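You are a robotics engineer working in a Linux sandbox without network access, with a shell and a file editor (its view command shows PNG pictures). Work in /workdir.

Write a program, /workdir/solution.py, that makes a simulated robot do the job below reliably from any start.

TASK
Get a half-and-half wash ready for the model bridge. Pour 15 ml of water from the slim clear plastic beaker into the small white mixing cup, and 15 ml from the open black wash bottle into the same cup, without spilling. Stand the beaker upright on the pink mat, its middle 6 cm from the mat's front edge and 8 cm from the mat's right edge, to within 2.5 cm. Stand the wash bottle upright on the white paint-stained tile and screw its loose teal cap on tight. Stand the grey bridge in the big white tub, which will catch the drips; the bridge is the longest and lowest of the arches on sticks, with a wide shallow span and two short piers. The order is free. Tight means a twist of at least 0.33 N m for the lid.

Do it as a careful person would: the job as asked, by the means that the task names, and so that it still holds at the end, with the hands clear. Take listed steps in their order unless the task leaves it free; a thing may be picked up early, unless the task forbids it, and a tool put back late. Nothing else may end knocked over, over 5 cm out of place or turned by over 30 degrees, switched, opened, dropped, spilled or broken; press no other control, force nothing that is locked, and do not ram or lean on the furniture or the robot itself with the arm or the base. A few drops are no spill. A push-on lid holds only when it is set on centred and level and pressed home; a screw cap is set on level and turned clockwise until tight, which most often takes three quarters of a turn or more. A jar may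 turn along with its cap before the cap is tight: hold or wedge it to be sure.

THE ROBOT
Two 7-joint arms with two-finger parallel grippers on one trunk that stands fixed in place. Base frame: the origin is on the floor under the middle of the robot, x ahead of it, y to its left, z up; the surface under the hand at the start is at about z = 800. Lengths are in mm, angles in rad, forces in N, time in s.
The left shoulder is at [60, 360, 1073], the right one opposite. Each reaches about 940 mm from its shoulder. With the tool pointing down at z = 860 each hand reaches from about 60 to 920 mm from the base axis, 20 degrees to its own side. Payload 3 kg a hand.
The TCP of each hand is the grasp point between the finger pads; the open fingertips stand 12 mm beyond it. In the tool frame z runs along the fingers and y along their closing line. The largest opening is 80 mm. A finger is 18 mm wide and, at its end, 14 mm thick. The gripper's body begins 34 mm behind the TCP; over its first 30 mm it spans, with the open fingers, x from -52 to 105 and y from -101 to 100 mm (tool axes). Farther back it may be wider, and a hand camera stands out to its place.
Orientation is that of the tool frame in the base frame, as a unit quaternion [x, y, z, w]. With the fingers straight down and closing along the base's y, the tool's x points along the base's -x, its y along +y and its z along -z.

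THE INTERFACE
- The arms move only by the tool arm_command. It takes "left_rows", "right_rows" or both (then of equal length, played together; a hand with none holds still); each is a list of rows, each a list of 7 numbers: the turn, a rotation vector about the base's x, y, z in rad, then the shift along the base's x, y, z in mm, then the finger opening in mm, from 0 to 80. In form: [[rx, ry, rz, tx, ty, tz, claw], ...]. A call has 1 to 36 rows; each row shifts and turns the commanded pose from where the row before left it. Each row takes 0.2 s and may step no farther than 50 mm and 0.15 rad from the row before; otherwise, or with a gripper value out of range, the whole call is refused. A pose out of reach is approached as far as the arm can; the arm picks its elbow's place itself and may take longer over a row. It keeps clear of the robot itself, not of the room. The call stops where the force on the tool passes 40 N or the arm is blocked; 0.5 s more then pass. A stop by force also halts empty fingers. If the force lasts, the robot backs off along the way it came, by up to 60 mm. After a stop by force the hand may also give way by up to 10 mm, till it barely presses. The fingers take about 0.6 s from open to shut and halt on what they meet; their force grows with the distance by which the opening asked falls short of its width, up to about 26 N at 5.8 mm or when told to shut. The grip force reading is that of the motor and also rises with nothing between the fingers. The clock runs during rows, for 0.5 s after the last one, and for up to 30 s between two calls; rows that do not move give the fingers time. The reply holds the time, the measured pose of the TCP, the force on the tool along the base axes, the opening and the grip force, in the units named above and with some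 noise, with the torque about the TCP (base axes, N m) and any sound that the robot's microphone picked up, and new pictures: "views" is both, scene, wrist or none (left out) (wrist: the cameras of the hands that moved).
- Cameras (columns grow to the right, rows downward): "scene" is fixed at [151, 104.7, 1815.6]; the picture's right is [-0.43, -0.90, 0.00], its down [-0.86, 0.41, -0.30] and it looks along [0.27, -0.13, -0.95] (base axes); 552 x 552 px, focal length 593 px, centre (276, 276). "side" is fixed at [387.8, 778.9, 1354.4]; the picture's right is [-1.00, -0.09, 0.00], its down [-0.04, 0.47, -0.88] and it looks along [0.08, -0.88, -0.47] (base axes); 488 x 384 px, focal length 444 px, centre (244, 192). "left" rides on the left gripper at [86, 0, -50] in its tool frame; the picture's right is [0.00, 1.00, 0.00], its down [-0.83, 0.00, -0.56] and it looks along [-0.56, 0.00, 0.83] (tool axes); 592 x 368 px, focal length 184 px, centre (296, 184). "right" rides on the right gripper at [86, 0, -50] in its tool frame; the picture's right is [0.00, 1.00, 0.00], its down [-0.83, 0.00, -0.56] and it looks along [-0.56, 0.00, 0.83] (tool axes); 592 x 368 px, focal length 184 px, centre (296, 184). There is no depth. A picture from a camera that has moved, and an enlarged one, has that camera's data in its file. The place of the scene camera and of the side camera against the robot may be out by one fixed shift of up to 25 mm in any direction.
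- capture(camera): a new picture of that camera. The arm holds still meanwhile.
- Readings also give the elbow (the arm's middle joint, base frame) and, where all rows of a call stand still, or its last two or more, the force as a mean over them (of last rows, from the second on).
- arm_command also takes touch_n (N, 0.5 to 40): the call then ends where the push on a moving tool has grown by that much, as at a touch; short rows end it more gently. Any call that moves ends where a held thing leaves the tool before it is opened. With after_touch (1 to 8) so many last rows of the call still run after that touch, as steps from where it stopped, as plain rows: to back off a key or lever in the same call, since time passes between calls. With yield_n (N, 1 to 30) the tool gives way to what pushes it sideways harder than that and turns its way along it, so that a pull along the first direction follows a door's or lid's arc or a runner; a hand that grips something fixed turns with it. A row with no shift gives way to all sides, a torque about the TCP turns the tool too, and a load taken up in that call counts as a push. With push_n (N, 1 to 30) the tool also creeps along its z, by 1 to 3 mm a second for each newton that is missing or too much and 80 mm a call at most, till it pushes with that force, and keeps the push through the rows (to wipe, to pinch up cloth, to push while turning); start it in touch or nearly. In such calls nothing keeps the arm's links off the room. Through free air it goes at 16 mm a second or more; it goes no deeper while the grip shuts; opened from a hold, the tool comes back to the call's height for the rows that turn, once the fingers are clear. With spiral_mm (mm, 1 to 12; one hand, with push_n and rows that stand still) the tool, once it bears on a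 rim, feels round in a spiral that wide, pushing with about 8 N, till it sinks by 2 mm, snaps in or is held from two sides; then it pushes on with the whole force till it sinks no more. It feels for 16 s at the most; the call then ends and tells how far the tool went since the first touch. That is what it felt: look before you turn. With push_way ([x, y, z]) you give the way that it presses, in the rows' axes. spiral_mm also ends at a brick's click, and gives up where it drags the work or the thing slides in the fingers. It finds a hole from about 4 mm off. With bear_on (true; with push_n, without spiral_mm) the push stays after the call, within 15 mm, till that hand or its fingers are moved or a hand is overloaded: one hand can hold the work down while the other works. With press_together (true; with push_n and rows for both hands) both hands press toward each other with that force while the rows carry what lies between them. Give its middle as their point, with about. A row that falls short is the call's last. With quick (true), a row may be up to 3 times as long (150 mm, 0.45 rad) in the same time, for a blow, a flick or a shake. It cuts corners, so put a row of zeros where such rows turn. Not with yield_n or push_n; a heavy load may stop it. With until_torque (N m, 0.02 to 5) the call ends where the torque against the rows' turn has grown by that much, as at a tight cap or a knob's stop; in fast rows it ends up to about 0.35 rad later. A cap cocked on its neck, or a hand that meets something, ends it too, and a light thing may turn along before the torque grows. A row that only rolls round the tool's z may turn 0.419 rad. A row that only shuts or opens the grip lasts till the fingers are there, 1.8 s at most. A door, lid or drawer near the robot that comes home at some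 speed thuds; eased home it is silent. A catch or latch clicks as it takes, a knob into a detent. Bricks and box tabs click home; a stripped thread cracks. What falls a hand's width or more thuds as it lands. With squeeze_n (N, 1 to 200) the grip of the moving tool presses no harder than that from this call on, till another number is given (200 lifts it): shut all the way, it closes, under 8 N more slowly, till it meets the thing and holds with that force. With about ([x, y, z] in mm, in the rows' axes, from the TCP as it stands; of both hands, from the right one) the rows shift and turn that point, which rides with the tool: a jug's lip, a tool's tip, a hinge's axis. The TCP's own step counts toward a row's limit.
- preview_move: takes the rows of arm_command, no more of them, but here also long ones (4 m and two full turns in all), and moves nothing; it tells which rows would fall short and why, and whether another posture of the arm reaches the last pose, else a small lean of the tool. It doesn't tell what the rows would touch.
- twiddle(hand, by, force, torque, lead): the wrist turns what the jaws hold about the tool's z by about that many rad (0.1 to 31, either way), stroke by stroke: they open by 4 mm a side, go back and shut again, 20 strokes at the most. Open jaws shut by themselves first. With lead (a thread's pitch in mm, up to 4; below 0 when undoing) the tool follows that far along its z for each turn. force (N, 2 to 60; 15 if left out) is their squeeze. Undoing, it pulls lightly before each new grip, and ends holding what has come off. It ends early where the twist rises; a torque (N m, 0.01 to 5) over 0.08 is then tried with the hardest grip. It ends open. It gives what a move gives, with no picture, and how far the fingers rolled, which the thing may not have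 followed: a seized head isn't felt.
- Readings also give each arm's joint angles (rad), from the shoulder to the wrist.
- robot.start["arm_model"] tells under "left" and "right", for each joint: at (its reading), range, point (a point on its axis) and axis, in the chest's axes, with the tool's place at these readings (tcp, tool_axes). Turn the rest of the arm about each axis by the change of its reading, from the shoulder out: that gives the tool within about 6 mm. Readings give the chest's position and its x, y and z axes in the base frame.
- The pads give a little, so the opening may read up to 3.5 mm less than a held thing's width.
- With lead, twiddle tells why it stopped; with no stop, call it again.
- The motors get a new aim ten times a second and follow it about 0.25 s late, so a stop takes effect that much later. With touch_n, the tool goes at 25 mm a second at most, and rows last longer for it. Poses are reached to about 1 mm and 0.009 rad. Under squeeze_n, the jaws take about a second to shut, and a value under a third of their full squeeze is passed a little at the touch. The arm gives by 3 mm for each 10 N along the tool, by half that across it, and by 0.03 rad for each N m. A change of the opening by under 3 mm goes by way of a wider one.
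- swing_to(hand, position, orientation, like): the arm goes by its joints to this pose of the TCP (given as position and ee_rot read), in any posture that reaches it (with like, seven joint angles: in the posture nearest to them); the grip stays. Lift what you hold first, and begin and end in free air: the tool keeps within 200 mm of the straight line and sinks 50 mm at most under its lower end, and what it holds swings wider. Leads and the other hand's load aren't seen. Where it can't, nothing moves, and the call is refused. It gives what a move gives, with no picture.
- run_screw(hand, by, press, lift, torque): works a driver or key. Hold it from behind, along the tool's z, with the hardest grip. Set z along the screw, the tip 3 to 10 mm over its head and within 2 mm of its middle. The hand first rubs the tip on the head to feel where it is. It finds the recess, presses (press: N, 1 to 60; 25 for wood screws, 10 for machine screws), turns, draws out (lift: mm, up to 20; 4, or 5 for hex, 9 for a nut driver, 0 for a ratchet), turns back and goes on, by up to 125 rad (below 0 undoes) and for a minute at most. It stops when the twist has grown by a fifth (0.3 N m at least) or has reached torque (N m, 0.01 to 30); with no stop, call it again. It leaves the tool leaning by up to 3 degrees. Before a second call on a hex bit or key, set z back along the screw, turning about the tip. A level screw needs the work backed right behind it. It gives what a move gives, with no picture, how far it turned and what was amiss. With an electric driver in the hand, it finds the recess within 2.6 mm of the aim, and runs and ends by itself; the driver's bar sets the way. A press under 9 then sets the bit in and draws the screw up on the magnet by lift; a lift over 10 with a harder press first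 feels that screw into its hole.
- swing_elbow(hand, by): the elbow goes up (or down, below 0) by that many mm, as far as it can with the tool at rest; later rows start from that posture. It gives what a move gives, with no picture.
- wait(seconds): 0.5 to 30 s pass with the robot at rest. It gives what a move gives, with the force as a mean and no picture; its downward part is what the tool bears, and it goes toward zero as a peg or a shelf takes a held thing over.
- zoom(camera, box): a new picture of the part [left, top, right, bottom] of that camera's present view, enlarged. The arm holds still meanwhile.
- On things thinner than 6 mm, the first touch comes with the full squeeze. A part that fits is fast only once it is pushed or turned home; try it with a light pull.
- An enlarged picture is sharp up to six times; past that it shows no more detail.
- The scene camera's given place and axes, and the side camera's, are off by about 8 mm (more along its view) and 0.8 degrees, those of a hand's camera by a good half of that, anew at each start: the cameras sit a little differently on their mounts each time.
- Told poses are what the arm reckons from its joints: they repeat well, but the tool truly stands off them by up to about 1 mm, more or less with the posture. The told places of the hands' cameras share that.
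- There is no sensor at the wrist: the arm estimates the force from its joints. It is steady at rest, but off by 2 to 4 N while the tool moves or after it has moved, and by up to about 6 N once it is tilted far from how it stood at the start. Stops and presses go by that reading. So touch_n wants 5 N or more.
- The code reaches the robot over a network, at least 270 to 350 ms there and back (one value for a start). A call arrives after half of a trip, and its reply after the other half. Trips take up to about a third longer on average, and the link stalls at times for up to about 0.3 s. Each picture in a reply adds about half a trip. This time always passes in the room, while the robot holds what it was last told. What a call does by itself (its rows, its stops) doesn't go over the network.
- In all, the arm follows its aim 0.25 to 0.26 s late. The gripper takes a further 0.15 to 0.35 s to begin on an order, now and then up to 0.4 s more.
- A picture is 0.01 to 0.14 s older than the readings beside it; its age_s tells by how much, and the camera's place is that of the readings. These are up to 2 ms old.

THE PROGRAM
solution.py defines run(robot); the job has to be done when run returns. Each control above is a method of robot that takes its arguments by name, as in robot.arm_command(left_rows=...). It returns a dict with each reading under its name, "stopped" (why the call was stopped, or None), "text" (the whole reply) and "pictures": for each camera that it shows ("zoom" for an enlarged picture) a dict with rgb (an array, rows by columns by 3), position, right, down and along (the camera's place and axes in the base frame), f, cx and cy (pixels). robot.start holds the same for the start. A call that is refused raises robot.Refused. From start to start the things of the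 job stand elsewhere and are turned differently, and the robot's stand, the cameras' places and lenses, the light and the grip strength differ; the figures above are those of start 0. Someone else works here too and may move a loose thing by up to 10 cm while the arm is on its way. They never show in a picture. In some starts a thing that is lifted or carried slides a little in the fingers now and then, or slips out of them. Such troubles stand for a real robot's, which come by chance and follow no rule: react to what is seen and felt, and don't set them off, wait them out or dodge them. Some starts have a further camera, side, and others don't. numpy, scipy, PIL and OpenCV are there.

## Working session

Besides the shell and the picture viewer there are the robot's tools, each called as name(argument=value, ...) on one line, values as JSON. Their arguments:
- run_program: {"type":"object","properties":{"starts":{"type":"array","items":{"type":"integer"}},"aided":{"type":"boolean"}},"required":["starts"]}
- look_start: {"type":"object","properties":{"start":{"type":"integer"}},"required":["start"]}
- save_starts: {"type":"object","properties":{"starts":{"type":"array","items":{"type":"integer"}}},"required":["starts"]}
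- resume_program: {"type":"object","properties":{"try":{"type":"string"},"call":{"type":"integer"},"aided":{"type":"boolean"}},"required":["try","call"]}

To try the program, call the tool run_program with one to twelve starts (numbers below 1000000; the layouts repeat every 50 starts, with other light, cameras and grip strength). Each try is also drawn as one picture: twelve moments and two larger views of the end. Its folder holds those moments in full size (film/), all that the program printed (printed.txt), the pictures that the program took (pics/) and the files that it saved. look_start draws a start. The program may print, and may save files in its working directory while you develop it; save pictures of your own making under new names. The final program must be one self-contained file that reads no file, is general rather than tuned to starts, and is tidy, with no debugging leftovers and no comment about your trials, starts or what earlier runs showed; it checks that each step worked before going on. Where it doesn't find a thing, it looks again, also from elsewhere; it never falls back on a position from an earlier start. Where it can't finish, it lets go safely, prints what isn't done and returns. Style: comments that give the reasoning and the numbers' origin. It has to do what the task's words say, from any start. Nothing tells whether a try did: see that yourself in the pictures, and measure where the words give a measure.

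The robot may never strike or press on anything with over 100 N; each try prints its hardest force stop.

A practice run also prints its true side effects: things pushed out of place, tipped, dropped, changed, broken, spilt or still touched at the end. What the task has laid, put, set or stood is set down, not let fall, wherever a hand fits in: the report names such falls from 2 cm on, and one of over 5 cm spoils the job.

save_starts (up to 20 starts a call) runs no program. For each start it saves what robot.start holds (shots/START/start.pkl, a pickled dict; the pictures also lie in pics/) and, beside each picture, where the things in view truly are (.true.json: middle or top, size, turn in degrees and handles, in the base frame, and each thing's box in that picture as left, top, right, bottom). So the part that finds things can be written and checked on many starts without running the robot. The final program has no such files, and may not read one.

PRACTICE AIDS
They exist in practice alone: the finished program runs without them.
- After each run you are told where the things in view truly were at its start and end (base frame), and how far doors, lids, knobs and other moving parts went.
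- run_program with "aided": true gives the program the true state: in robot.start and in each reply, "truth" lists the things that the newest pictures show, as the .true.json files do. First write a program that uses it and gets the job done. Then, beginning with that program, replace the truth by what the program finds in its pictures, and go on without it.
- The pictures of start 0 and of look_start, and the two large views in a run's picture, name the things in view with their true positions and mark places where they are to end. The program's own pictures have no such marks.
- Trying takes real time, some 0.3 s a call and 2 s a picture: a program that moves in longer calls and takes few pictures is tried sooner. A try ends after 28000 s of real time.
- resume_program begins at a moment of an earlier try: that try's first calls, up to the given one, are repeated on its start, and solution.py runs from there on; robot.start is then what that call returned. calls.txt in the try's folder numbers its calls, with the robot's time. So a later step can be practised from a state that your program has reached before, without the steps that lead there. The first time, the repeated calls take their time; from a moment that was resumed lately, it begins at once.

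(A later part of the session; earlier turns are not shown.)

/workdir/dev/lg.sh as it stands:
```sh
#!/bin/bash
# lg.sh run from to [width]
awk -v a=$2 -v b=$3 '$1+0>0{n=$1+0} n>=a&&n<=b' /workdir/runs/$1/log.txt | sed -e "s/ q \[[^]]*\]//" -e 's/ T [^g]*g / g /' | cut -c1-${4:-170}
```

```bash
cd /workdir/dev; cat src/f_bench.py
```

```text
# ---------------------------------------------------------------------------------- the bench

AROUND = np.arange(0.0, 360, 15)        # the headings that the planner chooses from
CARRY = 105                             # clears the bottle, the tallest loose thing, by 15
BARE, FOUND, SURE = 0.25, 0.45, 0.6     # matches: the most of bare bench, the least accepted, a clear view


class Bench:
    """Knows where things are, and finds, takes and sets them down."""

    def __init__(self, robot):
        self.robot = robot
        readings = dict(robot.start)
        self.hands = [Hand(robot, side, readings) for side in HANDS]
        self.tub = Round("tub", 52, 80, (51.5, 78), (52, 80), blue=(0.3, 0.5), dark=(-0.5, 0.6), step=0.2, shade=0.8)
        self.cap = Round("cap", 17, 16, (17, 0), (17, 16), blue=(0.75, 1.4), dark=(-0.1, 1), step=0.6, shade=0.8)
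        self.cup = Round("cup", CUP_RADIUS, CUP_HEIGHT, (23.8, 41), (24, 42),
                         blue=(0.36, 0.52), dark=(-0.5, 0.7), step=0.33)
        self.bottle = Bottle("bottle", 22, 90, (22, 46), (21, 57), mouth=14, flare=-15, ready=40, onset=67.1,
                             blue=(0.27, 1.5), dark=(0.35, 3), step=0.3, shade=0.7)
        self.beaker = Vessel("beaker", 27.5, 72, (23, 0), (25, 47), mouth=27.5, flare=3, ready=30, onset=46.8,
                             blue=(0.2, 0.55), dark=(-1, 0.4), step=0.22)
        self.closed = Round("capped bottle", 22, 92, (17, 73), (17, 92),
                            blue=(0.75, 1.4), dark=(-0.6, 2), step=0.4, shade=0.8)
        self.tile, self.bridge, self.fallen = Tile(), Bridge(), Fallen()
        # The most distinctive first: what is found rules its place out for the rest.
        self.loose = [self.tub, self.tile, self.cap, self.bottle, self.cup, self.beaker]
        self.room, self.calibrated, self.surveys = None, False, 0

    # ------------------------------------------------------------------ planning

    def other(self, hand):
        return self.hands[hand is self.hands[0]]

    def planner(self, hand):
        return Planner(self.room, hand, self.other(hand))

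    def plan(self, hand, groups):
        """A route of straight moves through the groups, or at least through the first of them."""
        for count in range(len(groups), 0, -1):
            _, route = self.planner(hand).plan(groups[:count])
            if route:
                return route
        raise Trouble(f"the {hand.side} hand has no clear way to its stop '{groups[0][0].name}'")

    def choose(self, ways):
        """Hand, grip and route of the first way (hand, grip, groups) that is roomy, else of the best."""
        least, best = np.inf, None
        for hand, grip, groups in ways:
            cost, route = self.planner(hand).plan(groups, swing=True)
            if cost < least - 10:
                least, best = cost, (hand, grip, route)
            if least < 40 + 2 * sum(map(len, groups)):
                break
        if best is None:
            raise HemmedIn("no hand has room for the next moves")
        return best

    def swing(self, ways):
        """Swing to the first stop of one of the ways. Gives its hand, grip and route."""
        ways = list(ways)
        for _ in range(6):
            hand, grip, route = self.choose(ways)
            posture = route.pop("posture")
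            if hand.swing(next(iter(route.values())), posture):
                return hand, grip, route
            ways = [way for way in ways if way[0] is hand]          # it may be halfway there
        raise Trouble(f"the {hand.side} arm finds no way to swing")

    def nearest_hands(self, *things):
        return self.hands[::1 if sum(thing.place[1] for thing in things) > 0 else -1]

    def in_booth(self, point):
        x, y, _ = np.moveaxis(point - self.room.corner, -1, 0)
        return (x > 35) & (y > 492) & (y < 913)

    def booth_mouth(self):
        headings, pitches = np.mgrid[-75:46:30, 25:56:15].reshape(2, -1)
        return [Stop("mouth", poses(self.room.corner + [0, 700, 170], headings, pitches))]

    def park(self, hand):
        """Out of the booth, then high up beside the work."""
        if self.in_booth(hand.pose()[:3]):
            hand.go(self.plan(hand, [self.booth_mouth()])["mouth"])
        home = np.array([250, 680 * hand.sign, 1100])
        if norm(hand.pose()[:3] - home) > 10:
            self.swing([(hand, None, [[Stop("home", poses(home, AROUND[::4], 10))]])])

    # ------------------------------------------------------------------ finding

    def places(self, xs, ys, thing):
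        """Where in these ranges the thing could stand: on the table, mat, booth floor or tile, and in no other."""
        places = grid(np.arange(*xs, 4), np.arange(*ys, 4), TABLE).reshape(-1, 3)
        x, y, _ = (places - self.room.corner).T
        places[:, 2] += np.where(self.in_booth(places), BOOTH_FLOOR, MAT_THICKNESS * ((x > 0) & (y > 0) & (y < 940)))
        for other in self.loose:
            if other is thing or other.place is None:
                continue
            apart = norm((places - other.place)[:, :2])
            if other is self.tile:
                places[apart < 50, 2] = other.place[2] + other.height
            elif thing is not self.tile:
                places = places[apart > other.radius + min(thing.radius, 25) - 8]
        return places

    def find(self, thing, views, reach):
        """Place, yaw and match of the thing within reach of where it was."""
        x, y, _ = thing.place
        return thing.search(views, self.places((x - reach, x + reach + 1), (y - reach, y + reach + 1), thing))

    def tour(self, hand):
        """Pictures from four sides and heights. Each new survey takes them from somewhere else."""
        shift, front = (0, -70, 70)[self.surveys % 3], self.room.corner[0]
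        stops = [(190, 1100, 180, 10), (250, 960, 100, 15), (400, 1040, 260, 22), (430, 1100, 170, 12)]
        groups = []
        for k, (y, z, heading, pitch) in enumerate(stops):
            xs = (360, 400, front - 130) if k else (360,)
            spots = grid(xs, [(y + shift) * hand.sign], max(z, 1040) if self.calibrated else z).reshape(-1, 3)
            groups.append([Stop(k, poses(spots, heading * hand.sign, pitch))])
        _, _, route = self.swing((hand, None, groups[:count]) for count in (4, 3, 2))
        pictures = []
        for pose in route.values():
            hand.go(pose)
            pictures.append(hand.picture())
        self.park(hand)
        return pictures

    def survey(self):
        """Calibrate the hand cameras, if that is still to do, and find the mat and the loose things."""
        pictures = {hand: [] for hand in self.hands}
        if self.room is None:
            # Straight back from the start is clear wherever the booth stands.
            for hand in self.hands:
                hand.go(np.array([360, 190 * hand.sign, 1100, 180, 10]))
                pictures[hand] = [self.robot.start["pictures"][hand.side], hand.picture()]
                hand.wood = wood_colour(pictures[hand])
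            corner = find_mat_corner([hand.view(pictures[hand].pop()) for hand in self.hands])
            self.room = Room(corner, self.loose + [self.closed, self.fallen, self.bridge])
        for hand in self.hands:
            pictures[hand] += self.tour(hand)
        self.surveys += 1
        if not self.calibrated:
            for hand in self.hands:
                hand.wood = wood_colour(pictures[hand])
                hand.mount = calibrate(pictures[hand], hand.wood)
        views = [hand.view(picture) for hand in self.hands for picture in pictures[hand]]
        if not self.calibrated:
            self.room, self.calibrated = Room(find_mat_corner(views), self.room.things), True
        x, y, _ = self.room.corner
        known = {thing: thing.place for thing in self.loose}
        for thing in self.loose:
            thing.place = None
        for thing in self.loose:
            place, yaw, match = thing.search(views, self.places((x - 270, x + 130), (y - 300, y + 1100), thing))
            thing.seen = match > FOUND
            if thing.seen:
                thing.place, thing.yaw = place, yaw
        for thing in self.loose:            # what isn't seen may still be in the way
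            if not thing.seen:
                thing.place = known[thing]

    def note_cap(self, on, place):
        """With the cap on, it and the bottle are one thing to find and to keep clear of."""
        self.loose[2:-2] = [self.fallen, self.closed] if on else [self.cap, self.bottle]
        for thing in (self.cap, self.bottle, self.fallen, self.closed):
            thing.place = place if thing is self.loose[3] else None
            thing.seen = thing.place is not None

    def need(self, *things):
        for thing in things:
            if thing.spilt:
                raise Spoilt(f"the {thing.name} has been dropped")
            if not thing.seen:
                raise Trouble(f"the {thing.name} is not in sight")

    def look(self, hand, target):
        """Fix the target's place from close by and check its neighbours. Tells whether anything was moved."""
        view, moved = hand.view(), False
        others = [thing for thing in self.loose if thing.seen and thing is not target and thing is not hand.held()]
        for thing in [target] + others:
            if thing is not target and not view.shows(thing.place + thing.height * UP, thing.radius):
                continue
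            place, yaw, match = self.find(thing, [view], 8)
            there = match > BARE
            if there and thing is not target:
                continue
            if match < SURE:
                place, yaw, match = self.find(thing, [view], 124)
            shifted = place is None or norm(place - thing.place) > 12
            if match > (FOUND if thing is target and not there else SURE):
                moved |= shifted
                thing.place, thing.yaw = place, yaw
            # Glare may leave a faint match, which does if nothing else around matches better.
            elif thing is target and not there and (shifted or match < 0.1):
                raise Trouble(f"the {thing.name} is not where it was")
        return moved

    # ------------------------------------------------------------------ taking and setting down

    def taking(self, grip, up=CARRY, place=None, headings=AROUND):
        """Two stops to look from, the grip and the lift."""
        place = grip.thing.place if place is None else place
        at, near = grip.poses(place, headings), (grip.thing,)
        return [Stop("hover", raised(at, *grip.hover), grip.opening),
                Stop("near", raised(at, *grip.near), grip.opening, near=near),
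                Stop("grip", at, grip.opening, near=near),
                grip.stop("lift", place + up * UP, headings)]

    def setting(self, grip, spots, up=CARRY, headings=None):
        if headings is None:
            spots, headings = np.repeat(spots, len(AROUND), 0), np.tile(AROUND, len(spots))
        down = grip.stop("down", spots, headings, near=(self.tile,))
        return [grip.stop("above", spots + up * UP, headings), down,
                Stop("away", raised(down.poses, max(up, 60)), grip.opening, near=down.near)]

    def free_spots(self, thing):
        """Up to three bare spots where either hand can spin above the thing: 300 to 780 from each shoulder."""
        front = self.room.corner[0]
        spots = grid(np.arange(front - 220, front - 40, 15), np.arange(-240, 241, 15), TABLE).reshape(-1, 3)
        room = np.min([self.room.distance(spots, (thing,)) - thing.radius,
                       self.room.distance(spots + 60 * UP, (thing,)) - 45,
                       self.room.distance(spots + 150 * UP, self.loose) - 100,
                       np.hypot(spots[:, 0] - 60, np.abs(spots[:, 1]) - 360) - 300,
                       780 - np.hypot(spots[:, 0] - 60, np.abs(spots[:, 1]) + 360)], 0)
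        room = np.minimum(room, 70) - 0.03 * np.abs(spots[:, 1])
        chosen = []
        while len(chosen) < 3 and (room.max() > 15 or not chosen):
            chosen.append(spots[room.argmax()])
            room[norm(spots - chosen[-1]) < 70] = 0
        return np.array(chosen)

    @staticmethod
    def check_mouth(hand):
        """A vessel that has slid far in the fingers shows no rim about where that should be, but bare bench."""
        vessel = hand.held()
        rims = (vessel.height - np.arange(-4, 13))[:, None, None] * UP
        inside, outside = [hand.sample_load(rims + (vessel.mouth + d) * unit(AROUND))[1] for d in (-1.5, 1.5)]
        if np.median(inside - outside, 1).max() < 0.04 and np.median(inside) < 0.1:     # clear plastic gives 0.15
            raise Moved(f"the {vessel.name} has slid in the fingers")

    def lift_off(self, hand, at):
        """See that an open vessel comes along. Held by its rim it won't bear carrying, and goes straight back."""
        try:
            hand.go(raised(at, 35), pace=20)
            hand.picture()
            self.check_mouth(hand)
        except Trouble:
            if hand.grip:
                hand.lower(at)
                hand.open()
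            raise

    def take(self, thing, ways):
        """Grip and lift the thing in one of these ways, looking twice on the way in. Gives the hand."""
        hand, grip, route = self.swing(ways)
        hand.open(grip.opening)
        heading, change = route["grip"][3] - grip.turn, np.zeros(5)
        for stop in ("hover", "near"):
            hand.go(route[stop] + change)
            if self.look(hand, thing):
                raise Moved(f"something was moved while a hand reached for the {thing.name}")
            if len(thing.yaws) > 1:
                heading += (thing.yaw - heading + 180) % 360 - 180
            change = grip.poses(thing.place, heading) - route["grip"]
        hand.go(route["grip"] + change, pace=15)
        hand.shut(grip)
        if isinstance(thing, Vessel):
            self.lift_off(hand, route["grip"] + change)
        hand.go(route["lift"] + change, pace=20)
        return hand

    def set_down(self, hand, group):
        """Feel the way down with the load, let go and draw back."""
        grip, thing, route = hand.grip, hand.held(), self.plan(hand, [group])
        hand.go(route["above"], pace=30)
        if hand.lower(route["down"]) > 35:          # more than it can have slid in the fingers
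            raise Trouble(f"something is in the way under the {thing.name}")
        thing.place, thing.yaw, thing.seen = grip.place(route["down"]), route["down"][3] - grip.turn, True
        hand.open(grip.opening)
        hand.go(route["away"], pace=30)

    def recover(self):
        """Bring both hands out, empty, and leave what they held standing in a bare spot."""
        for hand in sorted(self.hands, key=lambda hand: hand.pose()[4]):
            grip, pose = hand.grip, hand.pose()
            if pose[4] < -80:               # it is level beside the bottle that the other hand holds
                hand.open()
                hand.go(raised(pose, 0, -100))
            elif pose[2] < TABLE + 150 or grip:
                if not grip:
                    hand.open(min(hand.read("finger_gap") + 45, 80))
                height = TABLE + (80 if self.in_booth(pose[:3]) else 160)
                hand.go(raised(pose, max(height - pose[2], 0)), pace=20)
            if hand.held() is self.bridge:
                hand.go(raised(hand.pose(), max(TABLE + 215 - hand.pose()[2], 0) * (pose[4] < grip.pitch - 20)))
                self.set_down(hand, self.setting(grip, *self.bridge_rests()))
            elif hand.held():
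                self.set_down(hand, self.setting(grip, self.free_spots(grip.thing)))
            hand.open()
            self.park(hand)

    def let_go(self):
        """The last resort: feel straight down with whatever is held, open and draw back."""
        for hand in self.hands:
            with contextlib.suppress(Trouble, self.robot.Refused):
                pose = hand.pose()
                if hand.grip and hand.held() is not self.other(hand).held():
                    hand.lower(np.r_[pose[:2], TABLE + 25, pose[3:]])
                hand.open()
                hand.go(pose)

    def bridge_rests(self):
        """Spots at the front of the booth, the height to come in at, and yaws that leave the pier free."""
        x, y, yaws = np.mgrid[100:161:30, 660:701:40, -90:-59:15].reshape(3, -1)
        return self.room.corner + np.c_[x, y, np.full(len(x), BOOTH_FLOOR)], 30, yaws
```

```bash
cd /workdir/dev; cat src/e_hand.py; cat ev2.py
```

```text
# ---------------------------------------------------------------------------------- a hand

def fingertip_drop(pitch):
    """How far below the TCP the fingertips reach: they stand 12 mm beyond it and are 18 wide."""
    return 12 * np.cos(np.radians(pitch)) + 9 * np.sin(np.radians(pitch))


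class Grip:
    """A way of holding a thing: the TCP at a point of it (ahead, left, up from its place) and pitched so.

    turn is the hand's heading against the thing's own. hover and near (up, back) are where it looks from.
    """

    def __init__(self, thing, point, pitch, width, turn=0, hover=None, near=None):
        self.hover, self.near, self.opening = hover, near, min(1.9 * width, 80)
        self.thing, self.point, self.pitch, self.width, self.turn = thing, np.array(point, float), pitch, width, turn
        self.load = np.c_[self.in_tool(thing.spheres[:, :3]), thing.spheres[:, 3]]

    def in_tool(self, points):
        return (points - self.point) @ aim(self.turn, self.pitch)

    def place(self, pose):
        """The thing's place when the hand is at that pose."""
        return pose[:3] + aim(*pose[3:]) @ self.in_tool(np.zeros(3))

    def poses(self, place, headings, tilt=0, part=(0, 0, 0)):
        """The hand's poses with that part of the thing at place, and the thing tilted ahead."""
        return poses(place, headings + self.turn, self.pitch - tilt, self.in_tool(np.array(part)))

    def stop(self, name, place, headings, tilt=0, part=(0, 0, 0), near=()):
        return Stop(name, self.poses(place, headings, tilt, part), self.width, self.load, (self.thing, *near))


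class Hand:
    def __init__(self, robot, side, readings):
        self.robot, self.side, self.readings = robot, side, readings
        self.sign = 1 if side == "left" else -1
        self.chain = Chain(robot.start["arm_model"][side], np.array(robot.start["chest position"]), self.sign)
        self.heading, self.opening, self.grip, self.width = 180.0, 80.0, None, 0.0
        self.mount, self.wood, self.latest = np.zeros(6), None, None
        self.refused = []                   # postures that the robot found no swing to

    def read(self, name):
        return np.array(self.readings[f"{self.side}_{name}"], float)

    def held(self):
        return self.grip and self.grip.thing

    def joints(self):
        return self.read("joint angles")

    def axes(self):
        return Rotation.from_quat(self.read("ee_rot")).as_matrix()

    def pose(self):
        """The measured pose, its heading counted through full turns as the last move's was."""
        x, y, z = self.axes().T
        heading = self.heading + (np.degrees(np.arctan2(y[0], -y[1])) - self.heading + 180) % 360 - 180
        return np.r_[self.read("position"), heading, np.degrees(np.arctan2(x[2], -z[2]))]

    def play(self, path, **options):
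        """Go through the poses, a row for each, and come to rest. Tells why it stopped early, if it did."""
        path = np.vstack([path, path[-1]])
        for part in np.array_split(path, -(-len(path) // 36)):
            axes = np.vstack([self.axes()[None], aim(part[:, 3], part[:, 4])])
            turns = Rotation.from_matrix(axes[1:] @ axes[:-1].transpose(0, 2, 1)).as_rotvec()
            shifts = np.diff(np.vstack([self.read("position"), part[:, :3]]), axis=0)
            stopped = self.command(np.c_[turns, shifts], **options)
            self.heading = part[-1, 3]
            if stopped:
                return stopped
        return None

    def command(self, moves, **options):
        rows = np.c_[moves, np.full(len(moves), self.opening)].tolist()
        reply = self.robot.arm_command(**{f"{self.side}_rows": rows}, **options)
        self.readings.update(reply)
        self.check_grip()
        return reply["stopped"]

    def check_grip(self):
        """The fingers' gap tells if the load has slipped out, or has slid to where it is thinner."""
        gap = self.read("finger_gap")
        if self.grip and abs(gap - self.width) > 5:
            thing, self.width = self.held(), gap
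            if gap < 5:
                self.grip = None
                # Anywhere but over its own place, an open vessel has fallen from the carrying height.
                thing.spilt = isinstance(thing, Vessel) and norm((self.read("position") - thing.place)[:2]) > 20
            raise Trouble(f"the {thing.name} has slipped {'in' if self.grip else 'out of'} the fingers")

    def line(self, pose, pace):
        """A straight path at pace mm, or a fifth as many degrees, a row, with half steps at its ends."""
        start = self.pose()
        way = pose - start
        rows = int(np.ceil(max(norm(way[:3]) / pace, norm(way[3:]) / min(pace / 5, 8), 1)))
        return start + np.outer(np.r_[np.arange(0.5, rows) / rows, 1], way)

    def go(self, *stops, pace=40):
        """Straight moves through free air, where the force reads 10 N at most."""
        for pose in stops:
            start = self.pose()
            # Rows count from the arm's aim, which a touch or a push leaves off the measured pose.
            for allowed in (2.5, 6):
                if self.play(self.line(pose, pace)) or norm(self.read("force")) > 16:
                    raise Trouble(f"the {self.side} hand met something on its way")
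                if norm(self.read("position") - pose[:3]) < allowed:
                    break
            else:
                self.play(self.line(start, pace))           # back to where the arm could move freely
                raise Trouble(f"the {self.side} hand did not get where it was sent")

    def swing(self, pose, posture):
        """Go by the joints, in legs that neither stray nor sink far. Tells whether the robot agreed to all."""
        joints = np.linspace(self.joints(), posture, 25)
        places, axes, _, _ = self.chain.forward(joints)
        places[-1], axes[-1], self.heading = pose[:3], aim(*pose[3:]), pose[3]
        for leg in (24, 12, 8, 6):
            chords = np.column_stack([np.interp(range(25), range(0, 25, leg), c[::leg]) for c in places.T])
            if norm(places - chords).max() < 160 and (chords - places)[:, 2].max() < 35:
                break
        for k in range(leg, 25, leg):
            try:
                reply = self.robot.swing_to(hand=self.side, position=places[k].tolist(), like=joints[k].tolist(),
                                            orientation=Rotation.from_matrix(axes[k]).as_quat().tolist())
            except self.robot.Refused:
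                self.refused.append(posture)
                return False
            self.readings.update(reply)
            if reply["stopped"]:
                raise Trouble(f"the {self.side} arm's swing was stopped ({reply['stopped']})")
        return True

    def lower(self, pose, beyond=12):
        """Feel down to a little beyond the pose. Tells how far above it something was touched."""
        if not self.play(self.line(raised(pose, -beyond), 4), touch_n=6):
            raise Trouble(f"the {self.side} hand found nothing to set its load on")
        return self.read("position")[2] - pose[2]

    def open(self, gap=80):
        if gap != self.opening:
            self.opening, self.grip = gap, None
            self.command(np.zeros((3, 6)))

    def shut(self, grip):
        self.opening = 0
        self.command(np.zeros((4, 6)))
        if abs(self.read("finger_gap") - grip.width) > 5:
            raise Trouble(f"the {grip.thing.name} is not between the fingers")
        self.grip, self.width = grip, grip.width

    def turn(self, degrees, pace, **options):
        """Roll the upright hand clockwise, pace degrees a row."""
        rows = int(np.ceil(abs(degrees) / pace)) + 1
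        return self.play(self.pose() - np.outer(np.linspace(0, degrees, rows), [0, 0, 0, 1, 0]), **options)

    def picture(self):
        self.latest = self.robot.capture(camera=self.side)["pictures"][self.side]
        return self.latest

    def view(self, picture=None):
        load = self.grip.load if self.grip else NOTHING
        hidden = list(zip(self.read("position") + load[:, :3] @ self.axes().T, load[:, 3] - 3))
        return View(picture or self.picture(), self.mount, self.wood, self.read("finger_gap"), hidden)

    def sample_load(self, points):
        """What the latest picture shows at these points of the held thing, if that still sits as it was gripped."""
        view = View(self.latest, self.mount, self.wood, self.width)
        return view.sample(self.read("position") + self.grip.in_tool(points) @ self.axes().T)

    def close_up(self, point, reach):
        """An enlarged view of what lies within reach of the point, from the pose of the latest picture."""
        wide = self.view(self.latest)
        corners = wide.pixel(point + reach * unit(np.arange(0, 360, 30)))
        box = np.clip([corners.min(0), corners.max(0)], 0, wide.rgb.shape[1::-1]).round().astype(int)
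        return self.view(self.robot.zoom(camera=self.side, box=box.ravel().tolist())["pictures"]["zoom"])
from zs import *
np.set_printoptions(precision=2,suppress=True,linewidth=220)
D=pickle.load(open('pol.pkl','rb')); Z=np.arange(-6,48,.2)
def sim(tilts,onset,rate,drain):
    p=0;o=[]
    for t in tilts:
        e=max((t-onset)*rate-p,1e-6); p+=e-1/(1/e+drain); o.append(p)
    return np.array(o)
W=[]
for run,L in itertools.groupby(D,key=lambda d:d['tag'][:7]):
    L=list(L); t=open(os.path.dirname(L[0]['f'])+'/../printed.txt').read()
    tl=[float(a) for a in re.findall(r'bo ([\d.]+):',t)]
    if run[:3] in('045','046'): tl=[71.2,75.4]
    n=[int(d['tag'][-3:]) for d in L]; g=np.r_[np.flatnonzero(np.diff(n)>14),len(n)-1][0]+1
    if len(tl)!=g: continue
    for j,(d,m) in enumerate(zip(L,sim(tl,66.94,2.19,.2))): d['exp']=m; d['j']=j; W.append(d)
WALL=([25.5,29,33,37,42],[.02,-.07,.19,.04,.06])
def level(d,k=2,h=3,q=50,thr=.07,win=3,mode='cen'):
    F=d['pol'][0]+k*d['pol'][1]; z=Z[h:-h]; St=(F[2*h:]-F[:-2*h])
    S=(np.percentile(St,q,1) if q else St.clip(-.6,.6).mean(1))*3/h-np.interp(z,*WALL); S[z>39]=0
    over=np.flatnonzero(S>thr)
    if not len(over): return np.nan
    top=z[over[-1]]; m=(z<=top+1)&(z>top-win)
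    if mode=='top': return top
    if mode=='max': return z[m][S[m].argmax()]
    if mode=='flank': return z[S>=.6*S[m].max()][-1]
    w=np.maximum(S[m],0)**2; return w@z[m]/w.sum()
def report(name,f):
    z=np.array([f(d) for d in W]); e=np.array([d['exp'] for d in W]); j=np.array([d['j'] for d in W]); r=z-z_of(e)
    o=[]
    for s in (j==0,j==1,j>1):
        x=r[s]; md=np.nanmedian(x); o.append('med %.2f rms %.2f out %d'%(md,np.sqrt(np.nanmean(np.minimum((x-md)**2,4))),(~(np.abs(x-md)<2.5)).sum()))
    inc=(r[1:]-r[:-1])[j[1:]>1]; i1=(r[1:]-r[:-1])[j[1:]==1]
    print(name,' | '.join(o),'| d12 %.2f topup %.2f %.2f'%(np.sqrt(np.nanmean(np.minimum((i1-np.nanmedian(i1))**2,4))),np.nanmedian(inc),np.nanstd(inc)))
    return r
if __name__=='__main__':
    print(len(W)); report('old',lambda d:z_of(d['old'] or 0))
    for k in (1,1.5,2,3):
        for mode in ('cen','max','flank','top'): report('k%.1f %-5s'%(k,mode),lambda d:level(d,k=k,mode=mode))
    for k in (1,1.5,2):
        report('mean k%.1f'%k,lambda d:level(d,k=k,q=0)); report('win4 k%.1f'%k,lambda d:level(d,k=k,win=4.5)); report('h5   k%.1f'%k,lambda d:level(d,k=k,h=5,win=4.5,thr=.06))
```

```bash
cd /workdir/dev; bash lg.sh 047_start235 8 60 190 | head -70; cat /workdir/runs/047_start235/printed.txt | head -20
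```

```text
8 survey/tour/go l 12.9 [432.6, 249.0, 960.7] F [-0.4, -1.7, -0.3] g 80.0 0.0 
9 survey/tour/picture l 
10 survey/tour/go l 18.8 [433.1, 400.3, 1039.5] F [1.1, 0.2, -1.4] g 80.0 0.0 
11 survey/tour/picture l 
12 survey/tour/go l 22.9 [399.2, 429.9, 1099.9] F [0.1, -0.3, -0.8] g 80.0 0.1 
13 survey/tour/picture l 
    plan left ['home'] 2 0.0s [[240.0, 10.0]]
14 park/swing/swing l 25.8 [249.8, 680.4, 1099.9] F [2.0, -1.0, -1.0] g 80.0 0.1 
    plan right [0, 1, 2, 3] 10 0.2s [[-180.0, 10.0], [-100.0, 15.0], [-260.0, 22.0], [-170.0, 12.0]]
15 tour/swing/swing r 27.1 [360.3, -189.9, 1100.7] F [-0.3, -0.5, 0.2] g 80.0 0.0 
16 survey/tour/go r 28.5 [359.7, -189.6, 1099.7] F [-1.2, -0.6, 0.8] g 80.0 0.0 
17 survey/tour/picture r 
18 survey/tour/go r 32.3 [433.6, -250.1, 959.0] F [0.0, 1.0, 2.2] g 80.0 0.0 
19 survey/tour/picture r 
20 survey/tour/go r 38.2 [433.7, -400.0, 1041.6] F [-1.9, 0.1, 1.7] g 80.0 0.1 
21 survey/tour/picture r 
22 survey/tour/go r 42.3 [399.5, -429.1, 1100.1] F [-0.2, 0.5, 1.2] g 80.0 0.1 
23 survey/tour/picture r 
    plan right ['home'] 2 0.1s [[120.0, 10.0]]
24 park/swing/swing r 45.7 [249.9, -679.9, 1100.2] F [0.0, 0.6, 1.2] g 80.0 0.1 
    search tub 10 35000 [493.5 207.2 800. ] 0 0.92 err [-0.5  0.2]
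    search tile 10 35000 [354.8 -57.5 800. ] 8 1.00 err [-1.2  0.5]
    search cap 10 34270 [369.  170.1 800. ] 0 1.00 err [-1.   0.1]
    search bottle 10 33954 [ 510.  -226.3  800. ] 0 0.90 err [-1.   0.7]
    search cup 10 33593 [ 352.4 -178.8  800. ] 0 0.95 err [-1.6  0.2]
    search beaker 10 33219 [ 418.1 -281.5  800. ] 0 0.99 err [-0.9  0.5]
    plan right ['hover', 'upright', 'above'] 24 3.2s [[165.0, 62.0], [180.0, 62.0], [210.0, 62.0]]
26 take/swing/swing r 61.8 [581.3, -245.5, 944.7] F [-2.7, 1.5, 1.8] g 80.0 0.1 
27 fetch/take/go r 63.2 [580.4, -245.2, 944.7] F [-3.5, 1.9, 1.8] g 80.0 0.1 
28 take/look/picture r 
    search bottle 1 25 [ 510.9 -226.3  800. ] 0 0.35 err [-0.1  0.7]
    search bottle 1 3633 [ 510.9 -226.3  800. ] 0 0.35 err [-0.1  0.7]
    search tile 1 25 [353.  -56.8 800. ] 9 1.00 err [-3.   1.2]
    search cup 1 25 [ 349.9 -179.1  800. ] 0 0.52 err [-4.1 -0.1]
    search beaker 1 25 [ 415.7 -282.9  800. ] 0 0.98 err [-3.3 -0.9]
29 fetch/take/go r 65.4 [556.7, -238.4, 890.0] F [-3.7, 0.1, 0.7] g 80.0 0.0 
30 take/look/picture r 
    search bottle 1 25 [ 496.1 -221.9  800. ] 0 0.37 err [-14.9   5.1]
    search bottle 1 3633 [ 496.1 -222.   800. ] 0 0.37 err [-14.9   5. ]
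    search cup 1 25 [ 351.1 -179.2  800. ] 0 0.41 err [-2.9 -0.2]
    search beaker 1 25 [ 416.1 -282.6  800. ] 0 0.97 err [-2.9 -0.6]
31 fetch/take/go r 68.0 [514.1, -227.4, 855.3] F [-3.8, 1.5, 1.8] g 80.0 0.1 
32 take/_sh/shut r 70.2 [514.3, -227.6, 855.3] F [-3.9, 1.4, 1.3] g 43.3 35.1 
33 take/lift_off/go r 71.8 [512.9, -227.2, 889.6] F [-3.1, 0.9, -0.3] g 43.3 34.4  BOTTLE[ 510 -226  879]-20.0/0
34 take/lift_off/picture r  HELD [-0.4 -0.4 -0.7] tilt 0/0
35 fetch/take/go r 75.2 [513.2, -227.3, 960.0] F [-5.0, -0.2, 0.8] g 0.0 27.4 stopped in row 6 (right hand): the held thing left the tool BOTTLE[ 493 -262  822]-26.0/90
36 recover/open r 77.2 [513.2, -227.3, 960.0] F [-5.1, 0.0, 0.7] g 80.0 0.1 
    plan right ['home'] 2 0.1s [[120.0, 10.0]]
37 park/swing/swing r 80.3 [249.7, -680.5, 1099.8] F [-0.2, 0.1, -0.2] g 80.0 0.1 
    plan left [0, 1, 2, 3] 11 0.3s [[180.0, 10.0], [100.0, 15.0], [260.0, 22.0], [170.0, 12.0]]
38 tour/swing/swing l 83.1 [359.3, 119.5, 1100.0] F [0.6, 0.5, -0.1] g 80.0 0.0 
39 survey/tour/go l 84.5 [360.3, 120.4, 1100.1] F [0.7, 0.1, -1.0] g 80.0 0.0 
40 survey/tour/picture l 
41 survey/tour/go l 88.4 [419.1, 179.3, 1039.3] F [-0.6, -1.0, 0.1] g 80.0 0.3 
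42 survey/tour/picture l 
43 survey/tour/go l 94.0 [419.1, 329.7, 1040.1] F [2.0, -0.1, -1.3] g 80.0 0.2 
44 survey/tour/picture l 
45 survey/tour/go l 98.1 [400.0, 360.6, 1099.3] F [0.1, -0.9, -0.1] g 80.0 0.1 
46 survey/tour/picture l 
    plan left ['home'] 2 0.0s [[240.0, 10.0]]
47 park/swing/swing l 101.2 [251.4, 679.7, 1100.1] F [0.1, 0.3, -0.9] g 80.0 0.0 
    plan right [0, 1, 2, 3] 11 0.3s [[-180.0, 10.0], [-100.0, 15.0], [-260.0, 22.0], [-170.0, 12.0]]
48 tour/swing/swing r 104.5 [359.7, -119.9, 1099.9] F [-1.2, 1.8, 1.0] g 80.0 0.0 
49 survey/tour/go r 105.9 [360.0, -120.1, 1099.9] F [-0.8, 1.9, 0.5] g 80.0 0.0 
50 survey/tour/picture r 
51 survey/tour/go r 109.8 [419.9, -179.6, 1040.3] F [-0.3, 0.8, 1.2] g 80.0 0.1 
52 survey/tour/picture r 
53 survey/tour/go r 115.7 [419.3, -330.6, 1041.0] F [-1.5, 0.6, 1.3] g 80.0 0.1 
54 survey/tour/picture r 
55 survey/tour/go r 119.8 [399.9, -359.4, 1099.6] F [-0.5, 1.7, -0.3] g 80.0 0.0 
Trouble: the bottle has slipped out of the fingers
Trouble: the bottle is not in sight
Trouble: the bottle is not in sight
Trouble: the bottle is not in sight
Trouble: the bottle is not in sight
Trouble: the bottle is not in sight
Trouble: the bottle is not in sight
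Not done: pour 15 ml from the wash bottle
Not done: pour 15 ml of water
```

```bash
cd /workdir/dev; cat zs.py mkpol.py slides.py ev3.py; sed -n 1,75p src/b_view.py
```

```text
import glob,json,pickle,re,os,sys
from build import source
exec(source())
from mont import mont
def load(f):
    P=json.load(open(f[:-3]+'json')); P['rgb']=cv2.imread(f)[:,:,::-1].copy()
    v=View(P,np.zeros(6)); h,w=P['rgb'].shape[:2]
    ray=v.axes@np.r_[(np.array([w/2,h/2])-v.centre)/v.f,1]
    class C: place=at_height(v.origin+ray*(842-v.origin[2])/ray[2],800)
    return v,C
def files(pat): return [f for f in sorted(glob.glob('../runs/%s/pics/*zoom.png'%pat)) if json.load(open(f[:-3]+'json'))['position'][2]<1100]
def tag(f): return f[8:11]+'/'+f.split('start')[1][:3]+'/'+f.split('/')[-1][:3]
def z_of(ml): return 3.5+(-.8365+np.sqrt(.8365**2+4*.01235*ml))/(2*.01235)
def unwrap(v,rim,z,step=2): 
    z=z[:,None,None]; uv=v.pixel(rim+(z-42)*UP+(16+z/7)*unit(np.arange(0,360,step))).astype(np.float32)
    return cv2.remap(v.rgb,uv,None,cv2.INTER_CUBIC)
def panel(f,ml=None):
    v,C=load(f); rim=find_rim(v,C)
    if rim is None: return np.zeros((10,10,3),np.uint8),tag(f)
    if ml is None: ml=read_level(v,C)
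    z=np.arange(48,0,-1/6)
    im=unwrap(v,rim,z)[:,:,::-1]; im=np.uint8(255*(im/np.percentile(im,99)).clip(0,1)**.6)
    L,B,Pk,_=v.sample(rim+(z[:,None,None]-42)*UP+(16+z[:,None,None]/7)*unit(np.arange(0,360,2)))
    g=np.full((len(z),130,3),255,np.uint8); l=np.median(L,1); b=np.median(B,1)
    for t in range(0,48,5): g[(48-t)*6-1]=200 if t%10 else 140
    cv2.polylines(g,[np.int32(np.c_[125+(l-l.max())*45,np.arange(len(z))])],False,(0,0,0))
    cv2.polylines(g,[np.int32(np.c_[80+(b-b[36])*200,np.arange(len(z))])],False,(255,0,0))
    im=np.hstack([im,g])
    if ml is not None: im[int((48-z_of(ml))*6),::5]=(0,0,255)
    return im,tag(f)+' %s'%(ml and round(ml,1))
if __name__=='__main__':
    P=[panel(f) for p in sys.argv[1:] for f in files(p)[:6]]
    mont([p[0] for p in P],6,'../v/p.png',1,[p[1] for p in P])
from zs import *
D=[]
Z=np.arange(-6,48,.2)
for d in sorted(glob.glob('../runs/02[145]_*')+glob.glob('../runs/03[4569]_*')+glob.glob('../runs/0[4-9][0-9]_*')):
    for f in files(d[8:]):
        v,C=load(f)
        if not (500<v.f<900 and v.rgb.shape[0]==368): continue
        rim=find_rim(v,C)
        if rim is None or abs(rim[2]-842)>6 or norm((rim-C.place)[:2])>6: continue
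        pol=v.sample(rim+(Z[:,None,None]-42)*UP+(16+Z[:,None,None]/7)*unit(np.arange(0,360,2)))[:3]
        D.append(dict(f=f,tag=tag(f),pol=pol.astype(np.float32),old=read_level(v,C),eye=v.origin-rim))
pickle.dump(D,open('pol.pkl','wb')); print(len(D))
import glob,re,numpy as np
for d in sorted(glob.glob('../runs/0[12-9][0-9]_*')):
    try: L=open(d+'/log.txt').readlines()
    except OSError: continue
    step=0; last=0; out=[]; names=['wash','water','beaker','close','bridge']; cur='wash'
    for l in L:
        if l.startswith('--'):
            cur={'pour_wash':'water','pour_water':'beaker','stand_beaker':'close','close_bottle':'bridge','stand_bridge':'x'}[l.split()[1]]
        if '/shut ' in l: last=0
        m=re.search(r'HELD \[([^]]*)\]',l)
        if m:
            v=np.array(m[1].split(),float)
            if abs(v[2]-last)>2.0: out.append('%s@%s:%.0f'%(cur,l.split()[0],v[2]-last))
            last=v[2]
        if 'left the tool' in l: out.append('%s@%s:OUT(%s)'%(cur,l.split()[0],l.split()[1].split('/')[-2]))
    if out: print(d[8:],' '.join(out))
from ev2 import *
for r in ('045','046'):
  for j in (0,1):
    L=[d for d in W if d['tag'][:3]==r and d['j']==j]; print(r,j,[d['tag'][4:7] for d in L])
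    for name,f in dict(old=lambda d:z_of(d['old']),k1=lambda d:level(d,k=1,win=4.5),k2=level,k2w=lambda d:level(d,win=4.5),k3=lambda d:level(d,k=3)).items():
        z=np.array([f(d) for d in L]); print('   ',name,z.round(1),'sd %.2f'%z[np.abs(z-np.median(z))<4].std())
print([(d['tag'],level(d)) for d in D if d['old'] is None])
T=pickle.load(open('gt.pkl','rb')); DD={d['tag']:d for d in D}; R={}
for t,(w,v) in T.items():
    d=DD[t]
    if t[:3]>='034' and v>3 and np.median(d['pol'][0,238])-np.median(d['pol'][0,40])<.9: R.setdefault(w,[]).append(d['old']-v/1.1)
X=np.array([[np.mean(v),z_of(DD[w]['old']),level(DD[w],k=1,win=4.5),level(DD[w]),level(DD[w],win=4.5),level(DD[w],k=3),level(DD[w],k=3,mode='top'),DD[w].get('exp',15)] for w,v in R.items()])
print(len(X),X.mean(0),X.std(0),np.corrcoef(X.T)[0],(X[:,1:]*1.2-X[:,:1]).std(0),sep='\n')
# ---------------------------------------------------------------------------------- pictures

class View:
    """A picture of a hand camera, with the camera's pose corrected for how it sits on its mount."""

    def __init__(self, picture, mount, wood=(0.0, 0.0), gap=80.0, hidden=()):
        axes = np.array([picture[k] for k in ("right", "down", "along")]).T
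        axes = Rotation.from_matrix(axes).as_matrix()
        self.origin = np.array(picture["position"]) + axes @ mount[:3]
        self.axes = axes @ Rotation.from_rotvec(mount[3:]).as_matrix()
        self.rgb, self.f = picture["rgb"], picture["f"]
        self.centre = np.array([picture["cx"], picture["cy"]]) - 0.5
        self.wood, self.gap, self.hidden, self._maps = wood, gap, hidden, None

    def pixel(self, points):
        d = (points - self.origin) @ self.axes
        return self.centre + self.f * d[..., :2] / np.maximum(d[..., 2:], 1.0)

    def on_table(self, pixels):
        rays = np.c_[(pixels - self.centre) / self.f, np.ones(len(pixels))] @ self.axes.T
        return self.origin + rays * (TABLE - self.origin[2]) / rays[:, 2:]

    def sample(self, points):
        """Lightness, blueness, pinkness and visibility (0 to 1) where these points show."""
        if self._maps is None:
            self._maps = self._make_maps()
        uv = self.pixel(points).astype(np.float32).reshape(-1, 2)
        count = len(uv)
        uv = np.resize(uv, (count // 1000 + 1, 1000, 2))      # remap limits a map's sides
        values = cv2.remap(self._maps, uv, None, cv2.INTER_LINEAR).reshape(-1, 4)[:count]
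        return values.T.reshape(4, *points.shape[:-1])

    def shows(self, point, reach):
        """Whether all within reach of the point is in view, and from well above."""
        steep = norm(point - self.origin) < 1.8 * (self.origin - point)[2]
        return steep and self.sample(point + reach * unit(np.arange(0, 360, 45)))[3].min() > 0.9

    def _make_maps(self):
        # Colour ratios against the bare wood cancel exposure, shade and the camera's cast. The
        # mat is 0.75 pinker and 0.14 bluer than the wood; that share is taken out, so that
        # blueness is 0 on both, 0.3 through water, 0.45 on white or grey and 1.1 on teal.
        r, g, b = np.log(cv2.GaussianBlur(self.rgb.astype(np.float32), (0, 0), 0.6) + 4).transpose(2, 0, 1)
        pink = (r + b) / 2 - g - self.wood[1]
        blue = b - r - self.wood[0] - 0.19 * pink
        # The gripper's body and fingers, traced in the picture, in units of the focal length.
        free = np.ones(r.shape, np.float32)
        inner, outer, root = self.gap / 250 - 0.04, self.gap / 200 + 0.28, self.gap / 150 + 0.72
        for s in (-1, 1):
            shape = [(s * inner, 0.21), (s * outer, 0.21), (s * root, 0.72), (s * 2, 0.72), (s * 2, 2),
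                     (0, 2), (0, 0.72), (s * inner, 0.72)]
            cv2.fillPoly(free, [np.int32(self.centre + self.f * np.array(shape))], 0)
        for centre, radius in self.hidden:           # spheres round what the hand holds
            ball = centre + radius * aim(*np.mgrid[0:360:30, 0:181:30])[..., 2].reshape(-1, 3)
            cv2.fillConvexPoly(free, cv2.convexHull(np.int32(self.pixel(ball).clip(-3000, 3000))), 0)
        return np.dstack([(r + g + b) / 3, blue, pink, free]).astype(np.float32)


def wood_colour(pictures):
    """Blueness and pinkness of the bench's wood (red over green over blue) in one camera."""
    points = grid(np.arange(250, 600, 10), np.arange(-600, 600, 10), TABLE)
    _, blue, pink, free = np.hstack([View(p, np.zeros(6)).sample(points) for p in pictures])
    wood = (free > 0.9) & (blue < -0.25) & (np.abs(pink) < 0.15)
    return np.median(blue[wood]), np.median(pink[wood])


def grain_matches(views, search):
    """Pairs of pixels in two views that show the same patch of wood, each with a weight matrix."""
    cell, half = 1.5, 14                    # 40 mm patches hold enough grain to be told apart
    points = grid(np.arange(170, 720, cell), np.arange(-700, 700, cell), TABLE)
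    grain, usable = [], []
    for view in views:
        light, blue, pink, free = view.sample(points)
        grain.append(cv2.GaussianBlur(light, (0, 0), 0.6) - cv2.GaussianBlur(light, (0, 0), 5))
        steep = norm(points - view.origin) < 1.5 * (view.origin[2] - TABLE)
        wood = (free > 0.9) & steep & (np.abs(blue) < 0.15) & (np.abs(pink) < 0.15)
```

```bash
cd /workdir/dev; cat t_spill.py; cat gg.py; cat gb.py | head -50; ls t_*.py
```

```text
SKIP=('close_bottle','stand_bridge','stand_beaker')
def _shot(job,hand,name,point,reach):
    wide=hand.view(hand.latest); corners=wide.pixel(point+reach*unit(np.arange(0,360,30)))
    box=np.clip([corners.min(0),corners.max(0)],0,wide.rgb.shape[1::-1]).round().astype(int)
    Z=_R._r.zoom(camera=hand.side,box=box.ravel().tolist())['pictures']['zoom']; g=hand.grip
    _pk.dump(dict(zoom=Z,wide=hand.latest,mount=hand.mount,wood=hand.wood,cup=job.cup.place,tcp=hand.read('position'),axes=hand.axes(),pose=hand.pose(),grip=(g.point,g.pitch),truth=dict(_R.truth),new=list(_R.new),shut=hand.shut_pose),open('g_%s.pkl'%name,'wb'))
_shut=Hand.shut
def _sh(self,grip): _shut(self,grip); self.shut_pose=self.pose()
Hand.shut=_sh
def _pour(self,hand,afterward):
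    grip,vessel=hand.grip,hand.held()
    for _ in range(4):
        route=self.plan(hand,[self.pouring(grip),afterward]); heading=route['ready'][3]
        hand.go(route['upright'],route['over'],pace=30)
        if not self.look(hand,self.cup):
            hand.go(self.tilted(grip,heading,vessel.ready),pace=20)
            if not self.look(hand,self.cup): break
        hand.go(route['over'],route['upright'],pace=30)
    n=vessel.name[:2]; mouth=lambda: hand.read('position')+grip.in_tool(np.array([0,0,72.]))@hand.axes().T
    _shot(self,hand,n+'0v',mouth(),vessel.radius+5)
    off=np.r_[55*unit(heading+90)+85*UP,0,0]*(n==SPILL)
    if n==SPILL:
        hand.go(route['over'],self.tilted(grip,heading,vessel.ready)+off,pace=15); _R.wait(seconds=2); hand.picture(); _shot(self,hand,n+'0v',mouth(),vessel.radius+5)
    print(n,'pitch',grip.pitch,'shut %.2f'%(hand.shut_pose[4]-grip.pitch),end=' ')
    for k,tilt in enumerate((70.7,74.9) if n=='bo' else (50.4,54.6)):
        rise=tilt-(tilt-vessel.ready)*np.linspace(1,0,15)**2.5
        e0=grip.pitch-hand.pose()[4]-vessel.ready; t0=hand.readings['time']
        hand.play(self.tilted(grip,heading,np.r_[rise,np.full(8,tilt)])+off)
        print('| start %.2f peak %.2f t %.1f'%(e0,grip.pitch-hand.pose()[4]-tilt,hand.readings['time']-t0),end=' ')
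        hand.play(self.tilted(grip,heading,np.r_[np.linspace(tilt,vessel.ready,9),np.full(10,vessel.ready)])+off); hand.picture()
        if n!=SPILL: _shot(self,hand,n+'%dt'%(k+1),self.cup.place+42*UP,32)
        _shot(self,hand,n+'%dv'%(k+1),mouth(),vessel.radius+5)
    print()
    if n==SPILL: raise _Done()
    hand.go(route['over'],pace=30)
    vessel.poured=15; self.cup.blue,self.cup.dark=(0.2,2),(-0.5,5)
    hand.go(route['upright'],pace=30)
Job.pour=_pour

class _Done(BaseException): pass
_run2=run
def run(robot):
    try: _run2(robot)
    except _Done: pass
SPILL='bo'
from zs import *
from scipy.optimize import minimize
np.set_printoptions(precision=1,suppress=True,linewidth=200)
def G_(d,n):
    G=pickle.load(open(d+'/g_%s.pkl'%n,'rb')); G['v']=View(G['zoom'],G['mount'],G['wood'],200); G['w']=View(G['wide'],G['mount'],G['wood'],200)
    pt,pitch=G['grip']; G['R']=G['axes']@aim(0,pitch).T; G['to']=lambda p:G['tcp']+(p-pt)@G['R'].T
    return G
def water(G,x,ang,d=0):
    # x: shift x,y, level on the axis, pivot
    up=G['R'].T@UP; Rp=Rotation.from_rotvec([0,np.radians(x[3]),0]).as_matrix(); up=Rp.T@up
    w=unit(ang); k=-(w@up)/up[2]; r0,fl=23.,.0425
    z=(x[2]+k*r0)/(1-k*fl); p=w*(r0+fl*z+d)[:,None]+z[:,None]*UP
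    return G['to']((p-53*UP)@Rp.T+53*UP+[x[0],x[1],0])
def fitw(G,v,x0=None,piv=0):
    ang=np.arange(0,360,3.)
    def sc(x,w):
        a,b=v.sample(water(G,x,ang,-w)),v.sample(water(G,x,ang,w)); return np.clip((a-b)[1],-.1,.25).mean()
    if x0 is None:
        c=[np.array([a,b,h,piv]) for a in range(-6,9) for b in range(-2,3) for h in range(30,52,2)]; x0=max(c,key=lambda x:sc(x,1.2))
    x=x0[:3].astype(float)
    for w in (.8,.4): x=minimize(lambda y:-sc(np.r_[y,piv],w),x,method='Nelder-Mead',options=dict(initial_simplex=x+np.r_[np.zeros((1,3)),np.diag([.5,.5,1.5])],xatol=.02,fatol=1e-5)).x
    return np.r_[x,piv],sc(np.r_[x,piv],.4)
def vol(h): return np.pi/3*h*(23**2+23*(23+.0425*h)+(23+.0425*h)**2)/1000
if __name__=='__main__':
  ims=[];tags=[]
  for d in sorted(glob.glob('../runs/'+sys.argv[1])):
    o=[d[-3:]];V=[]
    for k in range(3):
        G=G_(d,'be%dv'%k); x,s=fitw(G,G['v']); V.append(vol(x[2])); t=G['truth']['water beaker']
        o+=[x[:3],'t%s/%.1f'%(t.get('tilt'),G['grip'][1]-G['pose'][4]),(G['R'].T@(t['centre']-G['to'](36*UP)))[::2]]
        im=G['v'].rgb[:,:,::-1].copy()
        for q in G['v'].pixel(water(G,x,np.arange(0,360,10))): cv2.circle(im,tuple(np.int32(q)),1,(0,255,0),-1)
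        for q in G['v'].pixel(G['to'](72*UP+27.5*unit(np.arange(0,360,10)))): cv2.circle(im,tuple(np.int32(q)),1,(0,0,255),-1)
        ims.append(im[:,110:480]); tags.append(d[-3:])
    L=[]
    for n in ('bo1t','bo2t','be1t','be2t'):
        G=G_(d,n); L.append(read_level(G['v'],type('C',(),dict(place=G['cup']))) or 0)
    print(*o,'| true',V[0]-np.array(V[1:]),'read',np.array(L[2:])-L[1],np.array(L),'shut %.1f'%(G['shut'][4]-G['grip'][1]))
  mont(ims,6,'../v/p.png',.85,tags)
from gg import *
ims=[];tags=[]
for d in sorted(glob.glob('../runs/'+sys.argv[1])):
    o=[d[-3:]]
    for k in range(3):
        G=G_(d,'bo%dv'%k); t=G['truth']['wash bottle']
        o+=['t%s/%.1f'%(t.get('tilt'),G['grip'][1]-G['pose'][4]),(G['R'].T@(t['centre']-G['to'](45*UP)))]
        im=np.uint8(255*(G['v'].rgb[:,:,::-1]/255)**.6).copy()
        for r,z,c in ((14,90,(0,0,255)),(14,73.5,(0,255,0)),(17,73.5,(0,255,0)),(22,57,(0,255,255))):
          for q in G['v'].pixel(G['to'](z*UP+r*unit(np.arange(0,360,15)))): cv2.circle(im,tuple(np.int32(q)),1,c,-1)
        ims.append(im[:,110:480]); tags.append(d[-3:])
    print(*o,G['grip'],'shut %.1f'%(G['shut'][4]-G['grip'][1]),'yaw rel',(t['yaw']-G['pose'][3])%360//1, 'beaker pitch',G_(d,'be0v')['grip'][1])
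mont(ims,6,'../v/p.png',.85,tags)
t_dump.py
t_fallen.py
t_gauge.py
t_model.py
t_seat.py
t_skip.py
t_slid.py
t_spill.py
t_state.py
t_water.py
```

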